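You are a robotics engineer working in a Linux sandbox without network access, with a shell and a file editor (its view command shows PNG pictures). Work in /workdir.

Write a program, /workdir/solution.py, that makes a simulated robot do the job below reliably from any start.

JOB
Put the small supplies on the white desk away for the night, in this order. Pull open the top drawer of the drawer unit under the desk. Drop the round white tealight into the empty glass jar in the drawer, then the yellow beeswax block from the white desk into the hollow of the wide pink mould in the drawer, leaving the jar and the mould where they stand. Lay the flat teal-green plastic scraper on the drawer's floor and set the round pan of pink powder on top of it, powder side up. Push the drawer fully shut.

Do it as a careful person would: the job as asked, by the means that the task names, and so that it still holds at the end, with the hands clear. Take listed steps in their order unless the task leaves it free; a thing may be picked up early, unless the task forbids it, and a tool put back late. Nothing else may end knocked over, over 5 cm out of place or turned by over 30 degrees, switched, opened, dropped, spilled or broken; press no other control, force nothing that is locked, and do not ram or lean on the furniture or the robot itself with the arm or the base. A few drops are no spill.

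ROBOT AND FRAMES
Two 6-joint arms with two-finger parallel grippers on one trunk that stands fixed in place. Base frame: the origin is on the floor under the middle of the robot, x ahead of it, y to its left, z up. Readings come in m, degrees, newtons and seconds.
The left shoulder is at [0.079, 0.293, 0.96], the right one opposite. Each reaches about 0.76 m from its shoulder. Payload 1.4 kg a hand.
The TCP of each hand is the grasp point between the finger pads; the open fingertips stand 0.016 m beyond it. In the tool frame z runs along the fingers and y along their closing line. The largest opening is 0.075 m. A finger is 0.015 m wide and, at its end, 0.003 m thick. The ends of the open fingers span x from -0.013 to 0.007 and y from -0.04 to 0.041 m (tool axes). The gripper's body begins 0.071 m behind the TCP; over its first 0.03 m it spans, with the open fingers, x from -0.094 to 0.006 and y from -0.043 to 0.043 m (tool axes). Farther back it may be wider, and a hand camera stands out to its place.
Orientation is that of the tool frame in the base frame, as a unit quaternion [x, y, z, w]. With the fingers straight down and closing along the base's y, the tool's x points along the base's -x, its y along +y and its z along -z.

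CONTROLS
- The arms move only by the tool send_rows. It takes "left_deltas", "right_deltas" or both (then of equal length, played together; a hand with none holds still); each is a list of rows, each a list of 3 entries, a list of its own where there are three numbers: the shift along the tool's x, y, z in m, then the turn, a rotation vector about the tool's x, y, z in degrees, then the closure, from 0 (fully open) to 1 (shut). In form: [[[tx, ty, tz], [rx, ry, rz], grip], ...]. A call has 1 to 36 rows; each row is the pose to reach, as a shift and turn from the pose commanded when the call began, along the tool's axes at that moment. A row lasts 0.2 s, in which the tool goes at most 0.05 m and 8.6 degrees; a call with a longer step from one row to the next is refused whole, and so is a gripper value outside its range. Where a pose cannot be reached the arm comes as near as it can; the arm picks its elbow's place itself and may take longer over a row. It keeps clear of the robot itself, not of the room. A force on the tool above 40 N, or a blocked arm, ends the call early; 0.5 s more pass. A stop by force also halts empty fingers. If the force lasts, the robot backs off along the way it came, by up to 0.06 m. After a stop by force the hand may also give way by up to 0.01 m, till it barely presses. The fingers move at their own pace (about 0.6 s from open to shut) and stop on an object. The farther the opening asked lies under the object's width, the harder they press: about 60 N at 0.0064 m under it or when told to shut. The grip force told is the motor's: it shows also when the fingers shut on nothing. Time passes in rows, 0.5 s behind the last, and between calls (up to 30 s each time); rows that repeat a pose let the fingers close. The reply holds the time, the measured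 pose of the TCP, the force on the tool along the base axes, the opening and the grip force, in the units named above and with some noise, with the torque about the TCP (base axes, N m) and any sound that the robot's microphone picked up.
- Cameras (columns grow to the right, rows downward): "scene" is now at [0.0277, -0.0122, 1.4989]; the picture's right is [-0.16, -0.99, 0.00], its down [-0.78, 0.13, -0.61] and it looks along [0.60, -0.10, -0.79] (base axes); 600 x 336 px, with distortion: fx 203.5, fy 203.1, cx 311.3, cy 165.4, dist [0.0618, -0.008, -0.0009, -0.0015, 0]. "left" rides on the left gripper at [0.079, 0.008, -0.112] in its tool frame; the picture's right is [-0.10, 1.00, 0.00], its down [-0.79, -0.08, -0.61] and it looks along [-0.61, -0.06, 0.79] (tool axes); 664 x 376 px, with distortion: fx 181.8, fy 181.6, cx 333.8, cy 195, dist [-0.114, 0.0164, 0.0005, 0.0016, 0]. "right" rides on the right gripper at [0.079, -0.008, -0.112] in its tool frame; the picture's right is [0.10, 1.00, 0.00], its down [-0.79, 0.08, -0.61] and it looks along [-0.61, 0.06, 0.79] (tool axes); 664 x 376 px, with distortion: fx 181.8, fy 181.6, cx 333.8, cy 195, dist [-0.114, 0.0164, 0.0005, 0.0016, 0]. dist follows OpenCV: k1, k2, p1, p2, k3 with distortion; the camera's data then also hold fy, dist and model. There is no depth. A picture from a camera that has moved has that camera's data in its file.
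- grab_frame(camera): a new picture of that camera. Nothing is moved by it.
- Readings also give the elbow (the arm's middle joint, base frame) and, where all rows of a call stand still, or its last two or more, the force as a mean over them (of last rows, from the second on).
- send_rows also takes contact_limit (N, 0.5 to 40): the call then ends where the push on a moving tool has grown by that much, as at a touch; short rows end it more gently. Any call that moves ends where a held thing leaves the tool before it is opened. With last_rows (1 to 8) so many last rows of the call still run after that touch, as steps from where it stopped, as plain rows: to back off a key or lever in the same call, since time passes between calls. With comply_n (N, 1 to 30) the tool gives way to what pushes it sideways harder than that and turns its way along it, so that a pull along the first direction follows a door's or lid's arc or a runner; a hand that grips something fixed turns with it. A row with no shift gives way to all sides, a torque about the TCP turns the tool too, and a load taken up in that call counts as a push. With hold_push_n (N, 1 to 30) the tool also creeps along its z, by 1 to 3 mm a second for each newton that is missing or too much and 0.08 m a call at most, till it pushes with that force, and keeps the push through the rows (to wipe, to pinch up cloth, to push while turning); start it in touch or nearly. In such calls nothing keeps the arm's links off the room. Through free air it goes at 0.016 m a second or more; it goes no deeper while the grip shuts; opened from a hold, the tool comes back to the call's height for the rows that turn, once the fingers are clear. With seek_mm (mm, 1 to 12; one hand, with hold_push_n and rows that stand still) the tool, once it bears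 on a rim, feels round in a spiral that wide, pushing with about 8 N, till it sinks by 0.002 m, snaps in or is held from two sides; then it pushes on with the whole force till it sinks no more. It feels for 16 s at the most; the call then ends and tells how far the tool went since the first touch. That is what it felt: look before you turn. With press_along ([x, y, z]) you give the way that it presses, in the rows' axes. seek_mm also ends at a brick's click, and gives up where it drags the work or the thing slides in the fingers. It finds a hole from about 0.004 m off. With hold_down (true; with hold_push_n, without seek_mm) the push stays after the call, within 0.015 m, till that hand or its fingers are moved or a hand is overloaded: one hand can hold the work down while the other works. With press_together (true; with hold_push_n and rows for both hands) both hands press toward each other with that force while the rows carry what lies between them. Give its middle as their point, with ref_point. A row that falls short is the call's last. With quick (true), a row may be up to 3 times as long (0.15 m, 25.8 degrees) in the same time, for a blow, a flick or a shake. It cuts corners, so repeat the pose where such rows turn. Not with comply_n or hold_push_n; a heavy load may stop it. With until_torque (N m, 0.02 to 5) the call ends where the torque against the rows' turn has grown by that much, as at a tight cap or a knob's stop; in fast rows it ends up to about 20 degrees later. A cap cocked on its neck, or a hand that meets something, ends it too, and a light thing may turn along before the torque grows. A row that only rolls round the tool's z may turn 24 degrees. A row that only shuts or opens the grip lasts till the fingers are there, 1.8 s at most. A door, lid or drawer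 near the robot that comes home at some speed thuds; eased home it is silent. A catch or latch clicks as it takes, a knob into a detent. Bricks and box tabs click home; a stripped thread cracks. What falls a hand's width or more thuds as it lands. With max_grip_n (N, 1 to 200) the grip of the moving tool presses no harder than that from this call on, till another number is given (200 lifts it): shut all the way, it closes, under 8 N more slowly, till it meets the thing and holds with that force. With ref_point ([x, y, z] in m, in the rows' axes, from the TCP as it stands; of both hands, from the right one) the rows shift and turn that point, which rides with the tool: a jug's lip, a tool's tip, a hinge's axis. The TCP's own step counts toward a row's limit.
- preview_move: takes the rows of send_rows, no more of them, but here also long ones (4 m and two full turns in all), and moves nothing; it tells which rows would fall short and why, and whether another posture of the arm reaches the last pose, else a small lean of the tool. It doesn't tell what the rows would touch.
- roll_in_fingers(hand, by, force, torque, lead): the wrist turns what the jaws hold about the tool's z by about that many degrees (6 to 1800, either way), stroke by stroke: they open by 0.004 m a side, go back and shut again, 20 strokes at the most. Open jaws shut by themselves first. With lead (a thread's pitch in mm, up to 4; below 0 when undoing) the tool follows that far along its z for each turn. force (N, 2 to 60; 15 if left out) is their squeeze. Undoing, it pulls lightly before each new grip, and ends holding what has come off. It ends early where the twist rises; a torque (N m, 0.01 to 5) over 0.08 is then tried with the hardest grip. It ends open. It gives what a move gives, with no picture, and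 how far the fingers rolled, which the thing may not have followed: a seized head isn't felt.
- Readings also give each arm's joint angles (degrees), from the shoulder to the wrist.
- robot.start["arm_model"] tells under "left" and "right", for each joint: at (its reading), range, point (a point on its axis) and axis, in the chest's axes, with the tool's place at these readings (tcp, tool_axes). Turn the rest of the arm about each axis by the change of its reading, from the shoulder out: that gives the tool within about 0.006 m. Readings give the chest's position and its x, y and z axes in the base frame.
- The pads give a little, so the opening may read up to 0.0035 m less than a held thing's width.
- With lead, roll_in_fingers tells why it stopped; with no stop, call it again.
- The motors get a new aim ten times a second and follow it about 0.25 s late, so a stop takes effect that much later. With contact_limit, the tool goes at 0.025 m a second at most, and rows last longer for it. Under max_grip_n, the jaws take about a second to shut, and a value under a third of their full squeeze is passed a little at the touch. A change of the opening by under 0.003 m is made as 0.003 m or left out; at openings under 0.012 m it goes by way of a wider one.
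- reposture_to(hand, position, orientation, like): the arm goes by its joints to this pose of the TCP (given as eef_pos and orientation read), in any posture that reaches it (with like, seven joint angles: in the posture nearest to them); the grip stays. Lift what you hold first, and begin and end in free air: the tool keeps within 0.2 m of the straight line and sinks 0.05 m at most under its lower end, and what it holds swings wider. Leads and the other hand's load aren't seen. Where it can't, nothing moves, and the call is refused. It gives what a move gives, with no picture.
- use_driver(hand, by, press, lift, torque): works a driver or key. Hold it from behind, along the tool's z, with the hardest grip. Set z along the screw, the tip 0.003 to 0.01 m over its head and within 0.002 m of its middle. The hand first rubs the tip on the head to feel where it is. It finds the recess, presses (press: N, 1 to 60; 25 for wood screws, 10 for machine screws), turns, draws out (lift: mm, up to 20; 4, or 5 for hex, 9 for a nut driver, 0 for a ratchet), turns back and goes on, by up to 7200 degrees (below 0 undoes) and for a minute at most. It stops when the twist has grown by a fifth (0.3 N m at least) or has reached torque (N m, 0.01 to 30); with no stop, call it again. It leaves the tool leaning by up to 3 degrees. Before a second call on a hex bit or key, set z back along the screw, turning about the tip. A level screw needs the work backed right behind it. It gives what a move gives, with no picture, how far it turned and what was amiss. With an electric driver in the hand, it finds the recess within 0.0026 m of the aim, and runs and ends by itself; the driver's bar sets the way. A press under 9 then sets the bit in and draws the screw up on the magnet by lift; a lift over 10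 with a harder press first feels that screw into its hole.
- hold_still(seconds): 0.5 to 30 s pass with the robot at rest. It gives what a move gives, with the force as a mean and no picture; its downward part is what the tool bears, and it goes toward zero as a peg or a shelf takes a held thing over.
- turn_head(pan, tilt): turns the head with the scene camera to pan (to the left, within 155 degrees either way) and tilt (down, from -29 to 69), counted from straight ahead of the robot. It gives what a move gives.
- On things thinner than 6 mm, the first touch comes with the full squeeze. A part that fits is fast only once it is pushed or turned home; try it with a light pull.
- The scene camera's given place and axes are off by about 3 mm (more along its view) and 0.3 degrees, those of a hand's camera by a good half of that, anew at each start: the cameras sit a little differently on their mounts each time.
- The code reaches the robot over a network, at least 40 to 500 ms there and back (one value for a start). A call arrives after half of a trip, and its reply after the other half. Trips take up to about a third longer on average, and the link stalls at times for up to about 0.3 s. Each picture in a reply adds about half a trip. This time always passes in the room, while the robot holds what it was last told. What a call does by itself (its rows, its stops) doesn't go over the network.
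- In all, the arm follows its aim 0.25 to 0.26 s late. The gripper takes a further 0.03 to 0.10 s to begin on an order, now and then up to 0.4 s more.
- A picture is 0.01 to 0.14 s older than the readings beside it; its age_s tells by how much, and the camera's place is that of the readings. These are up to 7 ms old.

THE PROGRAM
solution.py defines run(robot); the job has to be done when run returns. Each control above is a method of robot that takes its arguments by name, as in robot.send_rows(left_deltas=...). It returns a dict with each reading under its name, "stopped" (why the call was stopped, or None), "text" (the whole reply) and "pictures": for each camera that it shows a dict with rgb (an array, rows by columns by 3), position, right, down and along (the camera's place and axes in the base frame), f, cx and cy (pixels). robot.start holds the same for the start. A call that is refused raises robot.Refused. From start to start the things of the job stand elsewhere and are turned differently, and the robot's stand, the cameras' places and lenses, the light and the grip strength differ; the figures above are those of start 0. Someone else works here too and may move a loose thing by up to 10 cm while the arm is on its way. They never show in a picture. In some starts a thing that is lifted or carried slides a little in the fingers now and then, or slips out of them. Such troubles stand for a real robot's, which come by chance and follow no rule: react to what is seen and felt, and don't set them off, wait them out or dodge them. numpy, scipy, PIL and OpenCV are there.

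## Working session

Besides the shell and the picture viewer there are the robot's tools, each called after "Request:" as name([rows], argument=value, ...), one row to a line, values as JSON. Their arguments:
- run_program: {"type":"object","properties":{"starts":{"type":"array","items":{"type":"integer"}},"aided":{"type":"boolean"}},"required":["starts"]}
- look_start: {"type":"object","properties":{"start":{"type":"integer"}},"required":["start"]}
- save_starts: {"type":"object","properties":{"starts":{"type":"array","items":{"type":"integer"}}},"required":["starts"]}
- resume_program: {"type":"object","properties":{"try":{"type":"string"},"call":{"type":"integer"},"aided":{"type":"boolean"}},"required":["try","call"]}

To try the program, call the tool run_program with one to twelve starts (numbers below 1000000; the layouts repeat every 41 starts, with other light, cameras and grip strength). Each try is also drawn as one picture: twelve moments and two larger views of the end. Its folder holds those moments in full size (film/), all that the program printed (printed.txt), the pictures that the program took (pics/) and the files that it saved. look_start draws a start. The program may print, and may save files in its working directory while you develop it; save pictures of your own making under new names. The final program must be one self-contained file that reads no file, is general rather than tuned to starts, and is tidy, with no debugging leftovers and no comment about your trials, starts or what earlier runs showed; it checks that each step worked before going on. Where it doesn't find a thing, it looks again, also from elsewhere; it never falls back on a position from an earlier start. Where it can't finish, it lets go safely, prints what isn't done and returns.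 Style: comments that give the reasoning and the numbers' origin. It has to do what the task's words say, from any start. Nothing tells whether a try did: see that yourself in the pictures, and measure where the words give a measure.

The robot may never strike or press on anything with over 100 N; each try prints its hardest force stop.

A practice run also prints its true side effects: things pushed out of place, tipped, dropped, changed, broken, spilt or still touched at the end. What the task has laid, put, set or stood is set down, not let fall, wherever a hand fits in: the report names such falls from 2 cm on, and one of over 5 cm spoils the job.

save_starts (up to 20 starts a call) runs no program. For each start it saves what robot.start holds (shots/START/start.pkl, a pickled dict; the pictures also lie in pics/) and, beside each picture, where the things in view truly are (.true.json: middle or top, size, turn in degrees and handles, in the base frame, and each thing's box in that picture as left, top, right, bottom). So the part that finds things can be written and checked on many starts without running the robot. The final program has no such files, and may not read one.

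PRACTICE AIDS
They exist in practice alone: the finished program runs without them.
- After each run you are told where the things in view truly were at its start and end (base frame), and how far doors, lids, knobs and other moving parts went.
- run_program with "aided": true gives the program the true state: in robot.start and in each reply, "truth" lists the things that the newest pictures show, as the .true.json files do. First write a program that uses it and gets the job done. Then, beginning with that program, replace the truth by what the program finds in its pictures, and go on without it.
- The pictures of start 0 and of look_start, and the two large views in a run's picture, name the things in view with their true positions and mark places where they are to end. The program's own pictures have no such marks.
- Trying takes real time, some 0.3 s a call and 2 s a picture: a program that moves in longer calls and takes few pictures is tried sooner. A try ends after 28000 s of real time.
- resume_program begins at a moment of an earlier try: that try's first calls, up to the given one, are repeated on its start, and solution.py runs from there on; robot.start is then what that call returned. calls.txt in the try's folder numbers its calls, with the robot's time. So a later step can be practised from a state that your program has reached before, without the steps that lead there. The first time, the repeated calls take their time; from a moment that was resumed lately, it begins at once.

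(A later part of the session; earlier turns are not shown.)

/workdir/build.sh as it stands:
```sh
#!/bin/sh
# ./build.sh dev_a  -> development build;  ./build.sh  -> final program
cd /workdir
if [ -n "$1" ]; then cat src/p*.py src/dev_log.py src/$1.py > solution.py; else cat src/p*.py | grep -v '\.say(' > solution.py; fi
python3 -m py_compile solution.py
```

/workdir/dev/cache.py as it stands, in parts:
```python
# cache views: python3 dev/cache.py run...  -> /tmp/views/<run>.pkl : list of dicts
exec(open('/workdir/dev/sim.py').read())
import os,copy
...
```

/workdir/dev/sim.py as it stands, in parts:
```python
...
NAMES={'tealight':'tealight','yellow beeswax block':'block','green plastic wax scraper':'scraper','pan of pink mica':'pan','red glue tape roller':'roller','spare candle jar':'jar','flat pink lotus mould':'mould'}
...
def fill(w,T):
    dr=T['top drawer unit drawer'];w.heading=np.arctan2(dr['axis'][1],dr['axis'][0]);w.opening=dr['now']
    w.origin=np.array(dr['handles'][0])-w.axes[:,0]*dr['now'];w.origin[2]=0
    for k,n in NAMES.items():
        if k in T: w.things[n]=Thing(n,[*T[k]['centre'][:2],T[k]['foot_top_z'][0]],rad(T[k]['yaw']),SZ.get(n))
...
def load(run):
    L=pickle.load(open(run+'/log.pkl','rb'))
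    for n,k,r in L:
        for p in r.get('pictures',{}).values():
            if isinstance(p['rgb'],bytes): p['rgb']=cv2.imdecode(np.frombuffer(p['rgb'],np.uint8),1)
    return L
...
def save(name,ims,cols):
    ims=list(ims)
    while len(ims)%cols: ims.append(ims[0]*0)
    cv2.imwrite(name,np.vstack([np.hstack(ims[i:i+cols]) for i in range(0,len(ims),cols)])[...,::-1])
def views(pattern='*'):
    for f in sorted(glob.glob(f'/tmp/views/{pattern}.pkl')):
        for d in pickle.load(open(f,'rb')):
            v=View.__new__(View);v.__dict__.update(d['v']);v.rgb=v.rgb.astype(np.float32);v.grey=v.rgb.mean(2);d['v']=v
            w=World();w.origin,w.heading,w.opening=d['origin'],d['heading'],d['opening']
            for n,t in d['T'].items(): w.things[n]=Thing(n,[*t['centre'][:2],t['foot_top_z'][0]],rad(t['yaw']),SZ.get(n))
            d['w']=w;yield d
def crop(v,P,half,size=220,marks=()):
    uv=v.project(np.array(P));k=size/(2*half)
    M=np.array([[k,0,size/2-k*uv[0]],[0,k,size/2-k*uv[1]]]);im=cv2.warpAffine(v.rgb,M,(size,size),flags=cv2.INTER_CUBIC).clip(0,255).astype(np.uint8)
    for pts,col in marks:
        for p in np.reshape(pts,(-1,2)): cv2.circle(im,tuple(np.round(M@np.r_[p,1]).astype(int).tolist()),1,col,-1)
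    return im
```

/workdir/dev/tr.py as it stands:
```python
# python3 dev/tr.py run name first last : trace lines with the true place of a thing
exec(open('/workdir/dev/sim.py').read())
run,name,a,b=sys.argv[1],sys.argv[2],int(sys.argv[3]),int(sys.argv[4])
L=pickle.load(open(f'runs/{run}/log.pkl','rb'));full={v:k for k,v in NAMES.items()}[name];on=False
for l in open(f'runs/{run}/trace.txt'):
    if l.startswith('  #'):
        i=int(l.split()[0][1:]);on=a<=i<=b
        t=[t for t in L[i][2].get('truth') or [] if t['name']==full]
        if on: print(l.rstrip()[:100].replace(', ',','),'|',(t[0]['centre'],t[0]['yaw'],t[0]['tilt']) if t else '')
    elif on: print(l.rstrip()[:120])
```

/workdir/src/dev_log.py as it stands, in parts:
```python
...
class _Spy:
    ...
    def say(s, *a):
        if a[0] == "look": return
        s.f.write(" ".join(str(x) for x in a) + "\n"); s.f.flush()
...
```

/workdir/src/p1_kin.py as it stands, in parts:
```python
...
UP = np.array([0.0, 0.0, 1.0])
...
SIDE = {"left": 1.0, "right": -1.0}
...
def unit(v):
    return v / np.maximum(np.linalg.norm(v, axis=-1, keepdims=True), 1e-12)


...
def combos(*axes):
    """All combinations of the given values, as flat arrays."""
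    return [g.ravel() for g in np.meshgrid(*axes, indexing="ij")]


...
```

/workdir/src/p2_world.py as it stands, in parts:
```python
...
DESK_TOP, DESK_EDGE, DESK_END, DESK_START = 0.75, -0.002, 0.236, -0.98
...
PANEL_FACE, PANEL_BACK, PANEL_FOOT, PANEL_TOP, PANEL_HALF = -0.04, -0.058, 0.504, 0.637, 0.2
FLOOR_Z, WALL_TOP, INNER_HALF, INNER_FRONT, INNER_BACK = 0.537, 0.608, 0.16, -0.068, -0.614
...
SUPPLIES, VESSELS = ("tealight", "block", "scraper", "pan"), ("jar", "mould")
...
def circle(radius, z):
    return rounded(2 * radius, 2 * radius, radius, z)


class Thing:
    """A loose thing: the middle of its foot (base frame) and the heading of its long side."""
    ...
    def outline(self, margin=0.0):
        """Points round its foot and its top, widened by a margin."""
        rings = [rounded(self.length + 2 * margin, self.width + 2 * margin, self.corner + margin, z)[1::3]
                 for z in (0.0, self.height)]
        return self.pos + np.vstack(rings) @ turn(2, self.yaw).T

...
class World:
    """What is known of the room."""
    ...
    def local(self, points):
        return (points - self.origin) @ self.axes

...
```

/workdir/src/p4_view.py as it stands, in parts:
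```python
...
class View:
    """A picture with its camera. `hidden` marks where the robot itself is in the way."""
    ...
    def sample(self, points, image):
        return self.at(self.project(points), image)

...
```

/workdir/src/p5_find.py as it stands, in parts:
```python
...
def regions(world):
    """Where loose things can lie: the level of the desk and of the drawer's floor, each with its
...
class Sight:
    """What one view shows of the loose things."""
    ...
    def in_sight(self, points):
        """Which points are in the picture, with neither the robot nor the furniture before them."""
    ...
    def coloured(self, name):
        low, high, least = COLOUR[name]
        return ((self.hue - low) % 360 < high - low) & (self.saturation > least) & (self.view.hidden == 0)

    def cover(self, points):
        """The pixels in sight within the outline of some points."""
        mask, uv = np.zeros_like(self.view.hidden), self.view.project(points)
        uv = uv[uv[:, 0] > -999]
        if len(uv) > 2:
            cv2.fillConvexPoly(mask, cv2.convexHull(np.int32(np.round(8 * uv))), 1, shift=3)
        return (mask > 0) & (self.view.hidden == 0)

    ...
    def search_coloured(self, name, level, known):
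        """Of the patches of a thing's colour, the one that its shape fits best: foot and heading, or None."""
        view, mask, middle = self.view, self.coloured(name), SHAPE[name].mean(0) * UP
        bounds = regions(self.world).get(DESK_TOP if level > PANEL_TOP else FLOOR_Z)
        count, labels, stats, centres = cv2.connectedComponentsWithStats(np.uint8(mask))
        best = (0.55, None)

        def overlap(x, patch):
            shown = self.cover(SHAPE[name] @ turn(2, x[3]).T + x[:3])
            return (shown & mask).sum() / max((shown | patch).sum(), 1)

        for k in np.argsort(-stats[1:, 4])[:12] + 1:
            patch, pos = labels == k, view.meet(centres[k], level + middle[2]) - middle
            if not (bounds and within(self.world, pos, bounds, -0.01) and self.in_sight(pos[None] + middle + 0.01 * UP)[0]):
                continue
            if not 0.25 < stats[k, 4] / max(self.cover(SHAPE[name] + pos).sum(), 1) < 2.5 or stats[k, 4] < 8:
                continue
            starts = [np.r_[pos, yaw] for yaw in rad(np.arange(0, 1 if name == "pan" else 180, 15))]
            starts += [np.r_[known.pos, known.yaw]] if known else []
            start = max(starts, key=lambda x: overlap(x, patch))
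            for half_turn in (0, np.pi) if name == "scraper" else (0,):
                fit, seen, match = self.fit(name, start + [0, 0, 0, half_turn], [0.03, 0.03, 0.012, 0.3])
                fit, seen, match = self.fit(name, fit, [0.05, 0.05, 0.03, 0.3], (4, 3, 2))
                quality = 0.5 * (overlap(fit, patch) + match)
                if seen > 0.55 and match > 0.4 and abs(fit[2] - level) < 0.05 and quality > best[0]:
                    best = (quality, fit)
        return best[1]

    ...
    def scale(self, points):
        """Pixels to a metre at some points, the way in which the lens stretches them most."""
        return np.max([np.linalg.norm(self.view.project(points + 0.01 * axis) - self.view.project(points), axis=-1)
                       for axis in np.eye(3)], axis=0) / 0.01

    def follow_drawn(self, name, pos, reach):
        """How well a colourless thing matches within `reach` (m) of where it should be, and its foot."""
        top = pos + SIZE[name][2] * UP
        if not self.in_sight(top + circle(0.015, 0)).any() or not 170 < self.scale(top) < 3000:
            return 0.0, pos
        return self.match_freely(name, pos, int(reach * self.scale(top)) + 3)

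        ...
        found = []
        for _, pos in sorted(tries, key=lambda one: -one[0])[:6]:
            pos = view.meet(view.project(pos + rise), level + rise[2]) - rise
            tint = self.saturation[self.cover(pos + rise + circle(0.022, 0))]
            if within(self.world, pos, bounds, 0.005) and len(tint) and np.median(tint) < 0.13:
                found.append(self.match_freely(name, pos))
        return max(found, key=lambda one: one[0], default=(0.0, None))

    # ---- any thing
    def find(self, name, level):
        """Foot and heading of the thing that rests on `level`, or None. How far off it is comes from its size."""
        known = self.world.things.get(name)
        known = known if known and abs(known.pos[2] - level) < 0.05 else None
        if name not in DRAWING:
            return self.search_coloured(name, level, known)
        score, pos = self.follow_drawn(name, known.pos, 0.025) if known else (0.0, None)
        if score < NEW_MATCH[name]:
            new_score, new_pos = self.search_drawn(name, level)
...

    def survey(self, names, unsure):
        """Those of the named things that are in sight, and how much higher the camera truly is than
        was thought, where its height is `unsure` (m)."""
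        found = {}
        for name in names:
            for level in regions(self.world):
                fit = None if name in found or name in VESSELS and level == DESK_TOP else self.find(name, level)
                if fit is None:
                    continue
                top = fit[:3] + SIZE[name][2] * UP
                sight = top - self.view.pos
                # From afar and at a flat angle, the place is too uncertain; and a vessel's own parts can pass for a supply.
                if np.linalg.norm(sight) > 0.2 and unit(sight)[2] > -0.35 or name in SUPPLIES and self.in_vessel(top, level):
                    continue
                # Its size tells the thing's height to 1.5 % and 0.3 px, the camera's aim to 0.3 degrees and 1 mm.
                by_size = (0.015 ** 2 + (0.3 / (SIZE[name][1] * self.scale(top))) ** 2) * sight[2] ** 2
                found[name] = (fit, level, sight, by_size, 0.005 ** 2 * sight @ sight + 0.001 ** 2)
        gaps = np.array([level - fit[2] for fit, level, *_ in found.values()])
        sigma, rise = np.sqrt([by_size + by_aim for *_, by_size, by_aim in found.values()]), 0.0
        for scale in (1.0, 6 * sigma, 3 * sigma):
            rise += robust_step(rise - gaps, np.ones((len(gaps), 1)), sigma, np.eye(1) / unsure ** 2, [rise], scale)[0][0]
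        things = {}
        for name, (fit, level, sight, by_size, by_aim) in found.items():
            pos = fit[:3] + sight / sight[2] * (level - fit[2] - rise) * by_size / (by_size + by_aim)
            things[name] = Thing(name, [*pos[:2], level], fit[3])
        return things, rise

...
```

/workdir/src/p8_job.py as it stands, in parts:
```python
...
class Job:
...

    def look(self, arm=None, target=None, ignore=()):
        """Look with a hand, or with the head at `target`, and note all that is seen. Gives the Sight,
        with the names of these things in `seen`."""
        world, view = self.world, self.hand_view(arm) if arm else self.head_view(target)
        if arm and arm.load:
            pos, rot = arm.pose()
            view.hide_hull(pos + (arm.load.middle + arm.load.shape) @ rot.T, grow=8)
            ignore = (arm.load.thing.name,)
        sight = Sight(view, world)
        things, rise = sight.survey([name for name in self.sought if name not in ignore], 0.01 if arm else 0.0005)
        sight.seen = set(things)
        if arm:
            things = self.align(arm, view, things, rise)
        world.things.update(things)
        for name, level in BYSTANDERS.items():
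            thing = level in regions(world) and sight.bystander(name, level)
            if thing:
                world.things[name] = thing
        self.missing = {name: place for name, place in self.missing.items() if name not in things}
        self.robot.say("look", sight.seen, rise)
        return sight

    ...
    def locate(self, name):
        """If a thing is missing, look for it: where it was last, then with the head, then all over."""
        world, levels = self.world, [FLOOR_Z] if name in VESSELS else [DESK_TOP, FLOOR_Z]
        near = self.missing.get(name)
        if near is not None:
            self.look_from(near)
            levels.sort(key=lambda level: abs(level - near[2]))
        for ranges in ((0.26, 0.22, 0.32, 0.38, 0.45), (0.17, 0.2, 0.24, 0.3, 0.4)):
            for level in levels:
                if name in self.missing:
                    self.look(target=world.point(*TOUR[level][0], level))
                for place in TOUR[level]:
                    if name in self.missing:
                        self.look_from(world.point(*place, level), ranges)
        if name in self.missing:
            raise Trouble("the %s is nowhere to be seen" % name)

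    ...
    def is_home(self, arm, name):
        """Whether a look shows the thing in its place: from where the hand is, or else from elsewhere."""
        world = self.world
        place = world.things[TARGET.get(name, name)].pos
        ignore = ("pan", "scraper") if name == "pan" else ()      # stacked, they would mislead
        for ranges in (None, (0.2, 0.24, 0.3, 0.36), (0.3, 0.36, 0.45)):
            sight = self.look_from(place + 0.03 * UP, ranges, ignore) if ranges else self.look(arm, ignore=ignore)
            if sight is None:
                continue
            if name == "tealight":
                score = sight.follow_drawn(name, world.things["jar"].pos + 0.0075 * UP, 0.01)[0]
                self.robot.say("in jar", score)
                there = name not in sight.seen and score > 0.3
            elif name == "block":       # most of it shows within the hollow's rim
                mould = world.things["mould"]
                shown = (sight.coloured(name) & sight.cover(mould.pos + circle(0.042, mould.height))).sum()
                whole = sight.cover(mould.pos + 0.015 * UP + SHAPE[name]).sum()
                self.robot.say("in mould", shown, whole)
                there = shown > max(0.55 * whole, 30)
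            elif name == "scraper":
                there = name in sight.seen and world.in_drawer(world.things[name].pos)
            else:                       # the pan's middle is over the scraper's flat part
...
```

Request:
run_program(starts=[8,7], aided=true)

```text
start 8: the program ran to its end; ended at 371 s after 157 calls; force stops 0; side effects: none; picture: runs/012_start8/film.png
truly, at the start (base frame, m): top drawer unit drawer middle [0.48, 0.508, 0.554], slid to 0.0 (shut 0.0, open 0.535); tealight middle [0.533, 0.326, 0.758], turned 172.0 degrees; yellow beeswax block middle [0.623, 0.33, 0.758], turned 136.0 degrees; green plastic wax scraper middle [0.41, 0.297, 0.753], turned -79.0 degrees; pan of pink mica middle [0.351, 0.403, 0.756], turned -178.0 degrees; warming plate cord middle [0.34, 0.599, 0.757]; red glue tape roller middle [0.595, 0.398, 0.758], turned 0.0 degrees; dial middle [0.49, 0.7, 0.798], turned to 0.0 degrees (shut 0.0, open 355.0); kitchen timer middle [0.49, 0.7, 0.767], turned 0.0 degrees
truly, at the end (base frame, m): top drawer unit drawer middle [0.48, -0.027, 0.554], slid to 0.535 (shut 0.0, open 0.535); tealight middle [0.608, 0.116, 0.553], turned 157.0 degrees; spare candle jar middle [0.608, 0.114, 0.571], turned 126.0 degrees; yellow beeswax block middle [0.623, 0.33, 0.758], turned 136.0 degrees; flat pink lotus mould middle [0.421, 0.03, 0.555], turned 168.0 degrees; green plastic wax scraper middle [0.41, 0.297, 0.753], turned -79.0 degrees; top drawer unit drawer inside top [0.48, 0.038, 0.537], turned 0.0 degrees; pan of pink mica middle [0.351, 0.403, 0.756], turned -178.0 degrees; blue hand fan middle [0.053, 0.725, 0.768], turned 16.0 degrees; warming plate middle [-0.163, 0.688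, 0.804], turned 2.0 degrees; warming plate cord middle [0.34, 0.599, 0.757]
truly, parts that move: top drawer unit drawer slides from 0 (shut) to 535 (open) mm: 0 at the start, 0 to 535 on the way, 535 at the end; dial turns from 0 (shut) to 355 (open) degrees: 0 at the start, 0 to 0 on the way, 0 at the end; fan button slides from 0 (shut) to 2 (open) mm: -0 at the start, -0 to -0 on the way, -0 at the end; fan rotor turns from 0 (shut) to 360 (open) degrees: 0 at the start, 0 to 0 on the way, 0 at the end; middle drawer unit drawer slides from 0 (shut) to 535 (open) mm: 0 at the start, 0 to 0 on the way, 0 at the end; front wick peg jaw turns from 0 (shut) to 14 (open) degrees: -0 at the start, -0 to -0 on the way, -0 at the end; back wick peg jaw turns from 0 (shut) to 14 (open) degrees: -0 at the start, -0 to -0 on the way, -0 at the end; middle wick peg jaw turns from 0 (shut) to 14 (open) degrees: -0 at the start, -0 to -0 on the way, -0 at the end
Stopped because the tealight is nowhere to be seen. Not done: drop the tealight into the jar; drop the beeswax block into the mould; lay the scraper in the drawer; set the pan on the scraper; push the drawer shut.

start 7: the program ran to its end; ended at 375 s after 194 calls; force stops 0; side effects: none; picture: runs/012_start7/film.png
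truly, at the start (base frame, m): top drawer unit drawer middle [0.47, -0.658, 0.554], slid to 0.0 (shut 0.0, open 0.535); tealight middle [0.523, -0.52, 0.758], turned -81.0 degrees; yellow beeswax block middle [0.355, -0.572, 0.758], turned 113.0 degrees; green plastic wax scraper middle [0.468, -0.603, 0.753], turned 63.0 degrees; pan of pink mica middle [0.696, -0.503, 0.756], turned 170.0 degrees; red glue tape roller middle [0.355, -0.683, 0.758], turned 180.0 degrees
truly, at the end (base frame, m): top drawer unit drawer middle [0.47, -0.658, 0.554], slid to 0.0 (shut 0.0, open 0.535); red glue tape roller middle [0.355, -0.683, 0.758], turned 180.0 degrees; warming plate plug middle [0.292, -0.824, 0.807], turned 180.0 degrees
truly, parts that move: top drawer unit drawer slides from 0 (shut) to 535 (open) mm: 0 at the start, 0 to 535 on the way, 0 at the end; middle drawer unit drawer slides from 0 (shut) to 535 (open) mm: 0 at the start, 0 to 0 on the way, 0 at the end; back wick peg jaw turns from 0 (shut) to 14 (open) degrees: -0 at the start, -0 to -0 on the way, -0 at the end; middle wick peg jaw turns from 0 (shut) to 14 (open) degrees: -0 at the start, -0 to -0 on the way, -0 at the end; front wick peg jaw turns from 0 (shut) to 14 (open) degrees: -0 at the start, -0 to -0 on the way, -0 at the end; dial turns from 0 (shut) to 355 (open) degrees: 0 at the start, 0 to 0 on the way, 0 at the end; wick case lid turns from 0 (shut) to 125 (open) degrees: -0 at the start, -0 to -0 on the way, -0 at the end
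```

```bash
cd /workdir && for s in 8 7; do echo == $s; grep -v '^  #' runs/012_start$s/trace.txt | cut -c1-170; done
```

```text
== 8
desk (array([0.4782, 0.2275, 0.    ]), np.float64(-1.5682556950700173))
L8 head tea[-5,-1] blo[-2,1] scr[-2,0] pan[-3,-1] rol  0.7s
slide right [0.4595 0.2287 0.569 ] [ 0.6413  0.5885 -0.4924] 0.535
held 0.0117 [-0.      0.006   0.0015] [-0.0019 -0.0005 -0.0033]
opening 0.535 0.5360918923975241 2 0.0118
drift 0.0014560283789386802
L28 head mou[-1,0] tea[-6,-1] blo[-6,-1] scr[-3,-1] pan[-4,-3] rol peg  0.7s
L31 l jar[2,-1] mou[-1,0] rol peg sh[-1  2  3] 1.3s
L35 r rol peg sh[ 0  0 -2] 1.5s
move tealight left [30. 30. 15.  0.] [0.6105 0.1127 0.603 ] True
L39 l jar[2,-1] tea[-5,-1] blo[-2,0] rol peg sh[-7 -2  3] 0.2s
L41 l jar[2,-1] tea[-5,0] blo[-1,0] rol peg sh[-5 -4  2] 0.6s
grip 0.0367 0.038 [-0.0005  0.0004 -0.001 ]
L50 l jar[1,-3] rol peg sh[-3 -1  3] 0.2s
L52 l jar[1,-3] rol peg sh[-2 -1  0] 0.2s
release 0.0367 [ 0.0013 -0.0002 -0.0007]
L65 l jar[1,-2] rol peg sh[-1 -2  1] 0.9s
in jar 0.274634
L68 l jar[1,-2] rol peg sh[-2 -3  3] 0.9s
in jar 0.24596417
L71 l jar[1,-2] rol peg sh[-2 -2  2] 1.0s
in jar 0.22036225
L74 l jar[1,-2] rol peg sh[-2 -3  4] 0.8s
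L77 head jar[2,1] mou[-1,0] blo[-5,-1] scr[-3,-1] pan[-4,-3] rol peg  2.1s
L80 l jar[1,-1] mou[0,0] rol peg sh[-1  3  0] 1.7s
L83 l rol peg sh[-1  3  0] 1.8s
L86 l jar[1,-1] blo[-237,-478] rol peg sh[-2 -1  2] 0.9s
L89 l mou[-1,-1] rol peg sh[ 1 -1  2] 1.7s
L92 l jar[1,-1] rol peg sh[-2 -1  3] 0.7s
L95 l jar[1,-1] rol peg sh[-1 -1  0] 0.6s
L98 head jar[1,2] mou[1,0] scr[-2,0] pan[-3,-1] rol peg  2.2s
L101 l blo[-5,1] scr[-2,0] pan[-3,-1] rol peg sh[1 4 2] 1.3s
L104 l jar[1,2] blo[-2,1] rol peg sh[-4  0  2] 1.6s
L107 l mou[1,0] rol peg sh[-2  1  7] 1.5s
L110 l pan[-3,-1] rol peg sh[-2  1  6] 1.2s
L113 l jar[1,2] blo[-2,1] scr[-2,1] rol peg sh[-3  1  1] 1.8s
L116 head jar[3,1] mou[-1,0] blo[-5,-1] scr[-3,-1] pan[-4,-3] rol peg  1.9s
L119 l jar[3,1] mou[-1,0] rol peg sh[-1  4  2] 0.9s
L123 r rol peg sh[ 0  0 -2] 1.9s
L126 r jar[3,1] mou[-1,0] rol peg sh[1 0 1] 2.1s
L129 r jar[3,1] mou[-1,0] rol peg sh[ 1 -1 -1] 1.1s
L133 l jar[3,1] rol peg sh[0 6 6] 0.9s
L136 l jar[3,1] rol peg sh[1 3 1] 0.8s
L139 head jar[2,2] mou[1,0] scr[-2,0] pan[-3,-1] rol peg  2.1s
L142 l blo[-5,-1] pan[-4,-1] rol peg sh[1 2 4] 1.2s
L145 l blo[-2,0] rol peg sh[-8  0  4] 1.6s
L148 l mou[1,0] blo[-2,0] scr[-2,0] pan[-4,-1] rol peg sh[-3  6  8] 2.0s
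L151 l pan[-3,1] rol peg sh[-4  2  1] 0.8s
L154 l jar[2,2] blo[-1,1] scr[-2,0] rol peg sh[-3  1  0] 1.3s
== 7
desk (array([ 0.4728, -0.3804,  0.    ]), np.float64(1.5851411885504714))
L8 head tea[8,-3] blo[10,-6] scr[12,-7] pan[12,-5] rol  0.7s
slide right [ 0.4741 -0.3818  0.5695] [ 0.653  -0.7106 -0.262 ] 0.20805555555555555
held 0.012 [-0.      0.0015  0.006 ] [0.0019 0.0001 0.0005]
opening 0.18870414779865077 0.18870414779865077 0 0.012
drift -0.009719386197170192
slide left [ 0.4711 -0.1932  0.5691] [ 0.5107 -0.7428 -0.433 ] 0.535
held 0.0116 [ 0.0002 -0.015   0.0135] [ 0.0009  0.0001 -0.0009]
opening 0.535 0.545447967390814 2 0.0116
drift -0.0008647521960141132
L41 head mou[11,-1] tea[8,1] blo[9,-2] scr[12,-4] pan[11,-2] rol peg  0.7s
L44 r mou[11,-1] rol peg sh[6 1 1] 1.5s
L47 r jar[1,0] rol peg sh[6 1 4] 1.5s
move tealight right [10. 10.  0.  0.] [ 0.3515 -0.1198  0.603 ] True
L50 r tea[9,-6] scr[11,-6] rol peg sh[ 9  9 -4] 1.2s
move tealight right [10. 10.  0.  0.] [ 0.3515 -0.1198  0.603 ] True
L53 r tea[9,-5] scr[12,-4] rol peg sh[ 8  4 -6] 0.8s
L55 r tea[9,-6] scr[12,-3] rol peg sh[10  3 -6] 1.5s
grip 0.0368 0.038 [-0.0003 -0.0003 -0.0004]
L65 r jar[1,0] mou[11,-1] rol peg sh[ 5 -6 -1] 1.4s
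L67 r jar[3,0] mou[11,-1] rol peg sh[ 4 -9  0] 1.3s
release 0.0368 [-0.0001  0.     -0.    ]
L76 r jar[4,0] mou[11,-1] rol peg sh[ 6 -9 -3] 2.0s
in jar 0.49438483
move block right [ 40.     40.    292.626 270.   ] [ 0.5563 -0.3521  0.558 ] True
L79 r blo[8,-6] rol peg sh[11  9 -9] 0.2s
L81 r blo[8,-6] rol peg sh[ 12   9 -10] 0.2s
grip 0.0292 0.03 [-0.0007  0.0012 -0.0011]
L87 r mou[11,1] rol peg sh[13  1  0] 0.8s
L89 r mou[12,1] rol peg sh[10  3  1] 0.7s
release 0.0292 [-0.0026  0.0001 -0.0007]
L107 r mou[12,2] rol peg sh[10  0 -1] 0.6s
in mould 733 1210
move scraper right [10.    10.    63.435  0.   ] [ 0.4381 -0.0509  0.537 ] True
L110 r scr[12,-5] rol peg sh[12  8 -4] 0.2s
L112 r scr[11,-5] rol peg sh[14 10 -5] 0.2s
borne True [-0.0025 -0.0001 -0.0018]
grip 0.0492 0.05 [-0.0013 -0.0003 -0.0023]
L120 r mou[12,2] rol peg sh[10 -1 -1] 0.9s
borne True [0.0015 0.0011 0.0038]
release 0.0488 [0.0015 0.0011 0.0038]
L134 r jar[6,1] mou[12,2] scr[6,2] rol peg sh[ 6 -8 -3] 0.4s
move pan right [ 45.  45. 345. 120.] [ 0.4397 -0.0597  0.544 ] True
L137 r pan[10,-5] rol peg sh[ 10   7 -13] 0.2s
L139 r pan[10,-5] rol peg sh[ 11   8 -14] 0.2s
borne True [-0.0023  0.0009  0.0017]
grip 0.0484 0.05 [-0.0035  0.0004  0.0017]
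L152 r jar[9,2] scr[4,4] rol peg sh[ 6 -3 -7] 0.3s
L154 r scr[4,4] rol peg sh[ 5 -3 -7] 0.4s
release 0.048 [ 0.0013  0.0004 -0.0001]
L162 r jar[10,2] rol peg sh[ 4 -3 -6] 1.2s
on scraper 0.004559095162637694
slide left [0.4655 0.1528 0.569 ] [ 0.1859 -0.8503 -0.4924] 0.2675
held 0.012 [-0.      0.003  -0.0075] [ 0.002  -0.0007 -0.0005]
opening 0.27757034928000823 0.27757034928000823 0 0.012
drift -0.006231902547033054
slide right [ 0.4701 -0.1042  0.5692] [ 0.6522 -0.6541 -0.383 ] 0.0
held 0.012 [-0.     0.    -0.015] [ 0.0011 -0.0008  0.0037]
!! 187  ['heard: click']
opening 0.0 -0.002028749513532657 2 0.012
drift 0.0008196130573954205
```

```bash
cd /workdir && cat >> dev/sim.py <<'EOF'
def looks(run):
    """views logged by the real job: dicts with v (View), w (world before the look), T (truth), after"""
    L=pickle.load(open(f'/workdir/runs/{run}/log.pkl','rb'))
    for d in pickle.load(open(f'/workdir/runs/{run}/views.pkl','rb')):
        v=View.__new__(View);v.__dict__.update(d['v']);v.hidden=cv2.imdecode(np.frombuffer(v.hidden,np.uint8),0)
        v.rgb=cv2.imdecode(np.frombuffer(L[d['i']][2]['pictures'][d['cam']]['rgb'],np.uint8),1).astype(np.float32);v.grey=v.rgb.mean(2);d['v']=v
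        for key,src in(('w','before'),('w2','after')):
            w=World();w.origin,w.heading,w.opening=d['origin'],d['heading'],d['opening']
            for n,t in d[src].items(): w.things[n]=Thing.__new__(Thing);w.things[n].__dict__.update(t)
            d[key]=w
        d['run']=run;yield d
EOF
cat > /tmp/t21.py <<'EOF'
exec(open('/workdir/dev/sim.py').read())
ims=[]
for run,idx in (('012_start8',(31,39,50,52,65,68,71,80,92,104)),('012_start7',(47,65,67,76,134,152,162))):
  for d in looks(run):
    if d['i'] in idx:
        v=d['v'];p=d['w2'].things['jar'].pos+.035*UP;S=Sight(v,d['w2'])
        im=crop(v,p,.06*S.scale(p),250).astype(float);im=((im-np.median(im))*2.2+128).clip(0,255).astype(np.uint8)
        cv2.putText(im,f"{run[-1]}:{d['i']} el{np.degrees(np.arcsin(unit(v.pos-p)[2])):.0f} r{np.linalg.norm(v.pos-p):.2f}",(3,14),0,.5,(255,0,0),1);ims.append(im)
save('/tmp/o.png',ims,6)
EOF
python3 /tmp/t21.py
```

```text
(no output)
```

View /tmp/o.png

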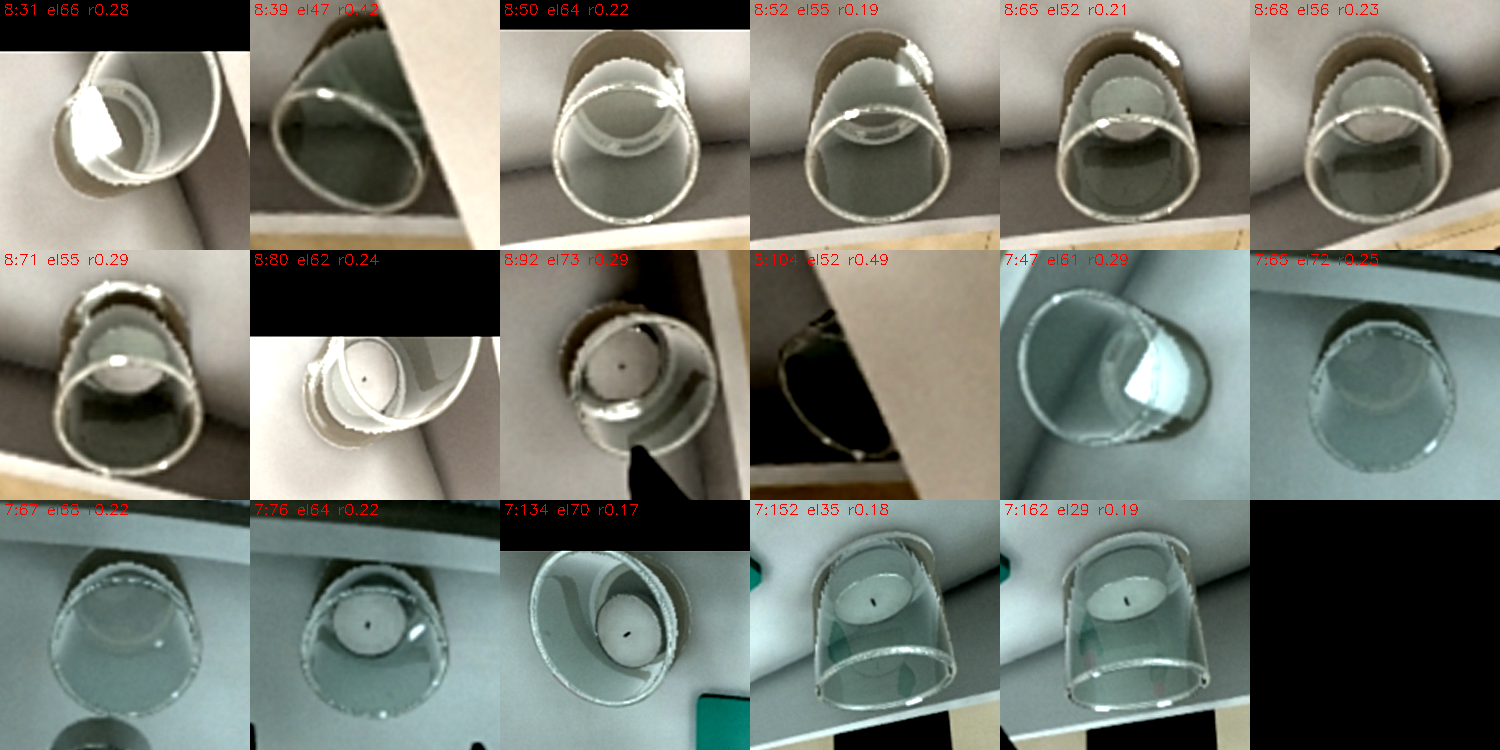

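```bash
cd /workdir && cat > /tmp/t22.py <<'EOF'
exec(open('/workdir/dev/sim.py').read())
import os
R=[]
for run in sorted(os.path.basename(os.path.dirname(f)) for f in glob.glob('runs/*/views.pkl')):
  inside=False
  for d in looks(run):
    t=d['T'].get('tealight');v=d['v'];w=d['w2']
    if 'jar' not in d['seen'] or d['cam']=='scene' or not t: continue
    inside=t['centre'][2]<.57
    p=w.things['jar'].pos;r=np.linalg.norm(p-v.pos)
    if r>.36: continue
    S=Sight(v,w);sc,q=S.follow_drawn('tealight',p+.0075*UP,.01)
    L=np.log(v.grey+10)
    def con(c):
        disc=v.sample(c+np.vstack([circle(x,.024) for x in(.006,.01,.013,.0155)]),L);ring=v.sample(c+np.vstack([circle(x,.024) for x in(.0205,.022,.0235)]),L)
        return np.nanpercentile(disc,30)-np.nanmedian(ring), np.isfinite(disc).mean()
    c0=con(p);cs=[con(p+[x,y,0])[0] for x in(-.003,0,.003) for y in(-.003,0,.003)]
    R.append((inside,run,d['i'],np.degrees(np.arcsin(unit(v.pos-p)[2])),r,sc,c0[0],np.nanmax(cs),c0[1]))
for x in sorted(R): print(int(x[0]),x[1],x[2],'el%.0f r%.2f score %.2f con %.3f %.3f vis %.1f'%x[3:])
EOF
python3 /tmp/t22.py 2>&1 | grep -v Warn
```

```text
0 012_start7 47 el64 r0.32 score 0.30 con -0.020 0.062 vis 1.0
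0 012_start7 65 el74 r0.28 score 0.26 con -0.048 -0.030 vis 1.0
0 012_start7 67 el71 r0.25 score 0.24 con -0.026 -0.023 vis 1.0
0 012_start8 31 el68 r0.32 score 0.30 con -0.260 -0.222 vis 1.0
0 012_start8 50 el68 r0.25 score 0.26 con -0.179 -0.140 vis 1.0
0 012_start8 52 el61 r0.22 score 0.24 con -0.126 -0.091 vis 1.0
1 012_start7 76 el67 r0.25 score 0.49 con 0.109 0.202 vis 1.0
1 012_start7 134 el73 r0.21 score 0.58 con 0.025 0.205 vis 1.0
1 012_start7 152 el43 r0.20 score 0.51 con 0.121 0.135 vis 1.0
1 012_start7 162 el38 r0.21 score 0.62 con 0.214 0.224 vis 1.0
1 012_start8 65 el57 r0.24 score 0.27 con 0.093 0.094 vis 1.0
1 012_start8 68 el60 r0.26 score 0.25 con 0.048 0.075 vis 1.0
1 012_start8 71 el59 r0.32 score 0.22 con 0.139 0.156 vis 1.0
1 012_start8 74 el64 r0.29 score 0.24 con 0.081 0.123 vis 1.0
1 012_start8 80 el65 r0.27 score 0.33 con 0.070 0.131 vis 1.0
1 012_start8 86 el48 r0.34 score 0.24 con 0.060 0.135 vis 1.0
1 012_start8 92 el75 r0.32 score 0.44 con -0.001 0.108 vis 1.0
1 012_start8 95 el51 r0.32 score 0.19 con 0.100 0.100 vis 1.0
1 012_start8 119 el68 r0.31 score 0.32 con 0.049 0.088 vis 1.0
1 012_start8 133 el67 r0.31 score 0.31 con 0.017 0.048 vis 1.0
1 012_start8 136 el55 r0.34 score 0.34 con 0.085 0.099 vis 1.0
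```

```bash
cd /workdir && cat > dev/judge.py <<'EOF'
# python3 dev/judge.py 012 [-v]: outcome of aided runs from the logged truth
exec(open('/workdir/dev/sim.py').read())
import os,re
for f in sorted(glob.glob(f'/workdir/runs/{sys.argv[1]}*/log.pkl'),key=lambda f:int(f.split('start')[1].split('/')[0])):
    run=os.path.dirname(f);L=pickle.load(open(f,'rb'));T={};first={};last={};jumps=[];prev={}
    for i,(n,k,r) in enumerate(L):
        tr={t['name']:t for t in r.get('truth') or []}
        if 'top drawer unit drawer' in tr: D=tr['top drawer unit drawer']
        if not tr: continue
        try: D
        except NameError: continue
        w=World();fill(w,{'top drawer unit drawer':D})
        for t in r.get('truth') or []:
            if t['name'] not in NAMES: continue
            p=w.local(np.array(t['centre']))
            if p[1]<-.9: continue
            if p[2]<.64:
                if 'top drawer unit drawer' not in tr: continue
                p=p-[D['now'],0,0]
            nm=NAMES[t['name']];last[nm]=(p,t['tilt'],t['foot_top_z'][0],t['yaw']);first.setdefault(nm,last[nm])
    tr=open(run+'/trace.txt').read();g=lambda n:last.get(n,(np.full(3,9.),0,0,0))
    d=lambda a,b:1000*np.linalg.norm((g(a)[0]-g(b)[0])[:2])
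    F=max([np.linalg.norm(r[h+'_force']) for n,k,r in L for h in SIDE if h+'_force' in r])
    print(os.path.basename(run),'hd%d'%round(np.degrees(w.heading)),'t%d'%L[-2][2].get('time_s',0),
      'tea %.0f z%.3f t%.0f|blk %.0f z%.3f t%.0f|scr z%.3f|pan %.0f z%.3f t%.0f'%(d('tealight','jar'),g('tealight')[2],g('tealight')[1],d('block','mould'),g('block')[2],g('block')[1],g('scraper')[2],d('pan','scraper'),g('pan')[2],g('pan')[1]),
      '|mv',*['%s%.0f'%(n[0],1000*np.linalg.norm((first[n][0]-last[n][0])[:2])) for n in('jar','mould','roller') if n in first],'|dr %.4f F%.0f'%(D['now'],F),
      'moves',len(re.findall('^move',tr,re.M)),'drags',len(re.findall('^drag',tr,re.M)),'slips',tr.count('SLIPPED'),
      'J',np.round(first['jar'][0][:2],2) if 'jar' in first else '','M',np.round(first['mould'][0][:2],2) if 'mould' in first else '',open(run+'/printed.txt').read()[:70].strip())
    del D
EOF
python3 dev/judge.py 012; python3 dev/tr.py 012_start7 tealight 46 51 | cut -c1-160
cat > /tmp/t23.py <<'EOF'
exec(open('/workdir/dev/sim.py').read())
import os
for run in sorted(os.path.basename(os.path.dirname(f)) for f in glob.glob('runs/*/views.pkl')):
  o={'block':[],'pegs':[]}
  for d in looks(run):
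    if d['cam']=='scene': continue
    w=d['w2'];S=Sight(d['v'],w)
    for n in o:
        if n in w.things and (n=='pegs' or n in d['seen']):
            m=S.cover(w.things[n].outline())&S.coloured(n)
            if m.sum()>50: o[n].append((np.median(S.saturation[m]),np.percentile(S.saturation[m],90),np.median(S.hue[m])))
  print(run,*[f'{n} {np.percentile(v,[0,50,100],axis=0).T.round(2).tolist()}' for n,v in o.items() if v])
EOF
python3 /tmp/t23.py
```

```text
012_start7 hd90 t374 tea 6 z0.544 t0|blk 3 z0.552 t0|scr z0.537|pan 5 z0.544 t0 |mv j1 m0 r0 |dr 0.0000 F25 moves 5 drags 0 slips 0 J [-0.27  0.12] M [-0.5  -0.08] 
012_start8 hd-90 t370 tea 2 z0.544 t0|blk 310 z0.750 t0|scr z0.750|pan 121 z0.750 t0 |mv j0 m0 r0 |dr 0.5350 F19 moves 1 drags 0 slips 0 J [-0.42  0.13] M [-0.33 -0.06] Stopped because the tealight is nowhere to be seen. Not done: drop the
  #46 106.5 r n=8 [0.499,-0.0854,0.6922] F[-8.7,-2.2,2.5] w=0.0748 g=0.1 | ([0.523, -0.52, 0.758], -81.0, 0)
  #47 grab_frame {'camera': 'right'} | ([0.523, -0.52, 0.758], -81.0, 0)
L47 r jar[1,0] rol peg sh[6 1 4] 1.5s
move tealight right [10. 10.  0.  0.] [ 0.3515 -0.1198  0.603 ] True
  #48 109.3 r n=3 [0.4992,-0.0852,0.6923] F[-5.5,-1.7,2.8] w=0.0748 g=0.0 | ([0.523, -0.52, 0.758], -81.0, 0)
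  #49 113.2 r n=16 [0.5242,-0.5209,0.8169] F[-2.1,1.1,-0.4] w=0.0748 g=0.0 | ([0.508, -0.449, 0.758], -78.0, 0)
  #50 grab_frame {'camera': 'right'} | ([0.508, -0.449, 0.758], -78.0, 0)
L50 r tea[9,-6] scr[11,-6] rol peg sh[ 9  9 -4] 1.2s
move tealight right [10. 10.  0.  0.] [ 0.3515 -0.1198  0.603 ] True
  #51 115.8 r n=3 [0.5241,-0.5212,0.8169] F[0.0,0.5,0.8] w=0.0748 g=0.0 | ([0.508, -0.449, 0.758], -78.0, 0)
012_start7 block [[0.42, 0.46, 0.49], [0.64, 0.64, 0.65], [-70.93, -70.41, -69.89]] pegs [[0.23, 0.25, 0.34], [0.3, 0.31, 0.39], [-61.73, -60.98, -60.38]]
012_start8 block [[0.33, 0.6, 0.64], [0.39, 0.65, 0.68], [-73.95, -72.22, -59.96]] pegs [[0.25, 0.28, 0.32], [0.29, 0.34, 0.4], [-60.16, -59.31, -57.76]]
```

```bash
cd /workdir && python3 - <<'EOF'
def sub(f,a,b,cnt=1):
    s=open(f).read(); assert a in s,(f,a); open(f,'w').write(s.replace(a,b,cnt))
f='src/p5_find.py'
sub(f,'''    def survey(self, names, unsure):
        """Those of the named things that are in sight, and how much higher the camera truly is than
        was thought, where its height is `unsure` (m)."""
        found = {}
        for name in names:
            for level in regions(self.world):
                fit = None if name in found or name in VESSELS and level == DESK_TOP else self.find(name, level)
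''','''    def survey(self, levels, unsure):
        """Those things that are in sight, each on one of the `levels` given by its name, and how much
        higher the camera truly is than was thought, where its height is `unsure` (m)."""
        found = {}
        for name in levels:
            for level in levels[name]:
                fit = self.find(name, level) if name not in found and level in regions(self.world) else None
''')
sub(f,'''            starts = [np.r_[pos, yaw]''','''            if name == "block" and level < PANEL_TOP and np.median(self.saturation[patch]) < 0.37:
                continue                # the wooden pegs in the drawer have nearly its hue, but are paler
            starts = [np.r_[pos, yaw]''')
sub(f,'''    # ---- any thing
''','''    def wax_in(self, jar):
        """How much it looks as if the tealight stood in the jar, whose floor is 7.5 mm high: up to 0.34
        for an empty jar. Through the glass the drawing matches poorly, but the wax is brighter than the
        ring round it, and an empty jar's middle is darker."""
        foot, light = jar.pos + 0.0075 * UP, np.log(self.view.grey + 10)
        x, y = combos(*[[0, -0.003, 0.003]] * 2)
        places = foot + np.stack([x, y, 0 * x], 1)[:, None]
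        disc, ring = (self.view.sample(places + np.vstack([circle(r / 1000, 0.0165) for r in radii]), light)
                      for radii in ((6, 10, 13, 15.5), (20.5, 22, 23.5)))
        if np.isnan(disc).mean() > 0.3 or not self.in_sight(foot[None] + 0.017 * UP)[0]:
            return 0.0
        contrast = np.nanpercentile(disc, 30, axis=1) - np.nanmedian(ring, axis=1)
        return self.follow_drawn("tealight", foot, 0.01)[0] + contrast[0] + contrast.max()

    # ---- any thing
''')
f='src/p8_job.py'
sub(f,'''        things, rise = sight.survey([name for name in self.sought if name not in ignore], 0.01 if arm else 0.0005)
''','''        levels = {name: self.levels(name) for name in self.sought if name not in ignore}
        things, rise = sight.survey(levels, 0.01 if arm else 0.0005)
''')
sub(f,'''    def look(self, arm=None''','''    def levels(self, name):
        """What a thing may rest on."""
        if name in VESSELS:
            return [FLOOR_Z]
        return [DESK_TOP, FLOOR_Z] if name in self.missing else [self.world.things[name].pos[2]]

    def look(self, arm=None''')
sub(f,'''        world, levels = self.world, [FLOOR_Z] if name in VESSELS else [DESK_TOP, FLOOR_Z]
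        near = self.missing.get(name)
''','''        if name not in self.missing:
            return
        world, levels, near = self.world, self.levels(name), self.missing[name]
''')
sub(f,'''                score = sight.follow_drawn(name, world.things["jar"].pos + 0.0075 * UP, 0.01)[0]
                self.robot.say("in jar", score)
                there = name not in sight.seen and score > 0.3
''','''                # Once three looks have not shown it beside the jar, a weaker sign will do.
                self.robot.say("in jar", sight.wax_in(world.things["jar"]))
                there = name in self.missing and sight.wax_in(world.things["jar"]) > (0.36 if count < 2 else 0.2)
''')
sub(f,'''        for ranges in (None, (0.2, 0.24, 0.3, 0.36), (0.3, 0.36, 0.45)):
            sight = self.look_from''','''        for count, ranges in enumerate((None, (0.2, 0.24, 0.3, 0.36), (0.3, 0.36, 0.45), (0.15, 0.18, 0.22))):
            sight = self.look_from''')
EOF
./build.sh dev_a
```

```text
(no output)
```

Request:
run_program(starts=[0,22,3,11], aided=true)

```text
start 0: the program ran to its end; ended at 443 s after 251 calls; force stops 2, the hardest at 43 N; side effects: none; picture: runs/013_start0/film.png
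truly, at the start (base frame, m): top drawer unit drawer middle [0.84, 0.162, 0.554], slid to 0.0 (shut 0.0, open 0.535); tealight middle [0.496, 0.151, 0.758], turned -144.0 degrees; yellow beeswax block middle [0.725, 0.203, 0.758], turned 144.0 degrees; green plastic wax scraper middle [0.712, 0.298, 0.753], turned 61.0 degrees; pan of pink mica middle [0.56, 0.299, 0.756], turned 38.0 degrees
truly, at the end (base frame, m): top drawer unit drawer middle [0.84, 0.162, 0.554], slid to 0.0 (shut 0.0, open 0.535); tealight middle [0.96, 0.16, 0.553], turned -173.0 degrees; spare candle jar middle [0.967, 0.16, 0.571], turned -170.0 degrees; yellow beeswax block middle [0.96, 0.346, 0.56], turned -166.0 degrees; flat pink lotus mould middle [0.965, 0.344, 0.555], turned -13.0 degrees; green plastic wax scraper middle [0.834, 0.288, 0.541], turned -45.0 degrees; pan of pink mica middle [0.833, 0.288, 0.55], turned -7.0 degrees
truly, parts that move: top drawer unit drawer slides from 0 (shut) to 535 (open) mm: 0 at the start, 0 to 535 on the way, 0 at the end; middle drawer unit drawer slides from 0 (shut) to 535 (open) mm: 0 at the start, 0 to 0 on the way, 0 at the end; back wick peg jaw turns from 0 (shut) to 14 (open) degrees: -0 at the start, -0 to -0 on the way, -0 at the end; middle wick peg jaw turns from 0 (shut) to 14 (open) degrees: -0 at the start, -0 to -0 on the way, -0 at the end; front wick peg jaw turns from 0 (shut) to 14 (open) degrees: -0 at the start, -0 to -0 on the way, -0 at the end; dial turns from 0 (shut) to 355 (open) degrees: 0 at the start, 0 to 0 on the way, 0 at the end; wick case lid turns from 0 (shut) to 125 (open) degrees: -0 at the start, -0 to -0 on the way, -0 at the end; fan button slides from 0 (shut) to 2 (open) mm: -0 at the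 start, -0 to -0 on the way, -0 at the end

start 22: the program ran to its end; ended at 513 s after 317 calls; force stops 0; side effects: none; picture: runs/013_start22/film.png
truly, at the start (base frame, m): top drawer unit drawer middle [0.798, -0.204, 0.554], slid to 0.0 (shut 0.0, open 0.535); tealight middle [0.733, 0.04, 0.758], turned 121.0 degrees; yellow beeswax block middle [0.572, -0.238, 0.758], turned 162.0 degrees; green plastic wax scraper middle [0.732, -0.114, 0.753], turned 177.0 degrees; pan of pink mica middle [0.651, -0.041, 0.756], turned 54.0 degrees
truly, at the end (base frame, m): top drawer unit drawer middle [0.419, 0.175, 0.554], slid to 0.535 (shut 0.0, open 0.535); tealight middle [0.471, -0.046, 0.553], turned -54.0 degrees; spare candle jar middle [0.464, -0.047, 0.571], turned 37.0 degrees; yellow beeswax block middle [0.543, -0.212, 0.758], turned 119.0 degrees; flat pink lotus mould middle [0.601, 0.083, 0.555], turned -123.0 degrees; green plastic wax scraper middle [0.732, -0.114, 0.753], turned 177.0 degrees; top drawer unit drawer inside top [0.465, 0.129, 0.537], turned -135.0 degrees; pan of pink mica middle [0.651, -0.041, 0.756], turned 54.0 degrees
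truly, parts that move: top drawer unit drawer slides from 0 (shut) to 535 (open) mm: 0 at the start, 0 to 535 on the way, 535 at the end; middle drawer unit drawer slides from 0 (shut) to 535 (open) mm: 0 at the start, 0 to 0 on the way, 0 at the end; middle wick peg jaw turns from 0 (shut) to 14 (open) degrees: -0 at the start, -0 to -0 on the way, -0 at the end; front wick peg jaw turns from 0 (shut) to 14 (open) degrees: -0 at the start, -0 to -0 on the way, -0 at the end; back wick peg jaw turns from 0 (shut) to 14 (open) degrees: -0 at the start, -0 to -0 on the way, -0 at the end; dial turns from 0 (shut) to 355 (open) degrees: 0 at the start, 0 to 0 on the way, 0 at the end
Stopped because the block could not be put in its place. Not done: drop the beeswax block into the mould; lay the scraper in the drawer; set the pan on the scraper; push the drawer shut.

start 3: the program ran to its end; ended at 498 s after 236 calls; force stops 0; side effects: lotus mould tipped; wax block on the floor; lotus mould was pushed out of place; lotus mould was dropped, not set down; picture: runs/013_start3/film.png
truly, at the start (base frame, m): top drawer unit drawer middle [0.84, 0.161, 0.554], slid to 0.0 (shut 0.0, open 0.535); tealight middle [0.54, 0.112, 0.758], turned 133.0 degrees; yellow beeswax block middle [0.607, 0.051, 0.758], turned 131.0 degrees; green plastic wax scraper middle [0.72, 0.048, 0.753], turned -96.0 degrees; pan of pink mica middle [0.717, 0.256, 0.756], turned 129.0 degrees
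truly, at the end (base frame, m): top drawer unit drawer middle [0.84, 0.161, 0.554], slid to 0.0 (shut 0.0, open 0.535); yellow beeswax block middle [0.545, 0.008, 0.008], turned 8.0 degrees; flat pink lotus mould middle [0.304, -0.289, 0.017], turned -153.0 degrees
truly, parts that move: top drawer unit drawer slides from 0 (shut) to 535 (open) mm: 0 at the start, 0 to 535 on the way, 0 at the end; middle drawer unit drawer slides from 0 (shut) to 535 (open) mm: 0 at the start, 0 to 0 on the way, 0 at the end; back wick peg jaw turns from 0 (shut) to 14 (open) degrees: -0 at the start, -0 to -0 on the way, -0 at the end; middle wick peg jaw turns from 0 (shut) to 14 (open) degrees: -0 at the start, -0 to -0 on the way, -0 at the end; front wick peg jaw turns from 0 (shut) to 14 (open) degrees: -0 at the start, -0 to -0 on the way, -0 at the end; dial turns from 0 (shut) to 355 (open) degrees: 0 at the start, 0 to 0 on the way, 0 at the end; wick case lid turns from 0 (shut) to 125 (open) degrees: -0 at the start, -0 to -0 on the way, -0 at the end

start 11: the program ran to its end; ended at 23 s after 14 calls; force stops 0; side effects: none; picture: runs/013_start11/film.png
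truly, at the start (base frame, m): top drawer unit drawer middle [0.43, 0.508, 0.554], slid to 0.0 (shut 0.0, open 0.535); tealight middle [0.367, 0.367, 0.758], turned -106.0 degrees; yellow beeswax block middle [0.5, 0.353, 0.758], turned 64.0 degrees; green plastic wax scraper middle [0.186, 0.462, 0.753], turned 137.0 degrees; pan of pink mica middle [0.235, 0.374, 0.756], turned 20.0 degrees; red glue tape roller middle [0.457, 0.46, 0.758], turned 0.0 degrees; warming plate cord middle [0.29, 0.599, 0.757]
truly, at the end (base frame, m): top drawer unit drawer middle [0.43, 0.508, 0.554], slid to 0.0 (shut 0.0, open 0.535); tealight middle [0.367, 0.367, 0.758], turned -106.0 degrees; yellow beeswax block middle [0.5, 0.353, 0.758], turned 64.0 degrees; green plastic wax scraper middle [0.186, 0.462, 0.753], turned 137.0 degrees; pan of pink mica middle [0.235, 0.374, 0.756], turned 20.0 degrees; blue hand fan middle [0.003, 0.725, 0.768], turned 16.0 degrees; fan rotor middle [-0.011, 0.773, 0.768], turned to 0.0 degrees (shut 0.0, open 360.0); warming plate cord middle [0.29, 0.599, 0.757]; warming plate middle [-0.213, 0.688, 0.804], turned 2.0 degrees
truly, parts that move: top drawer unit drawer slides from 0 (shut) to 535 (open) mm: 0 at the start, 0 to 0 on the way, 0 at the end; fan rotor turns from 0 (shut) to 360 (open) degrees: 0 at the start, 0 to 0 on the way, 0 at the end
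Stopped because the drawer's handle is out of reach. Not done: pull the drawer open; drop the tealight into the jar; drop the beeswax block into the mould; lay the scraper in the drawer; set the pan on the scraper; push the drawer shut.
```

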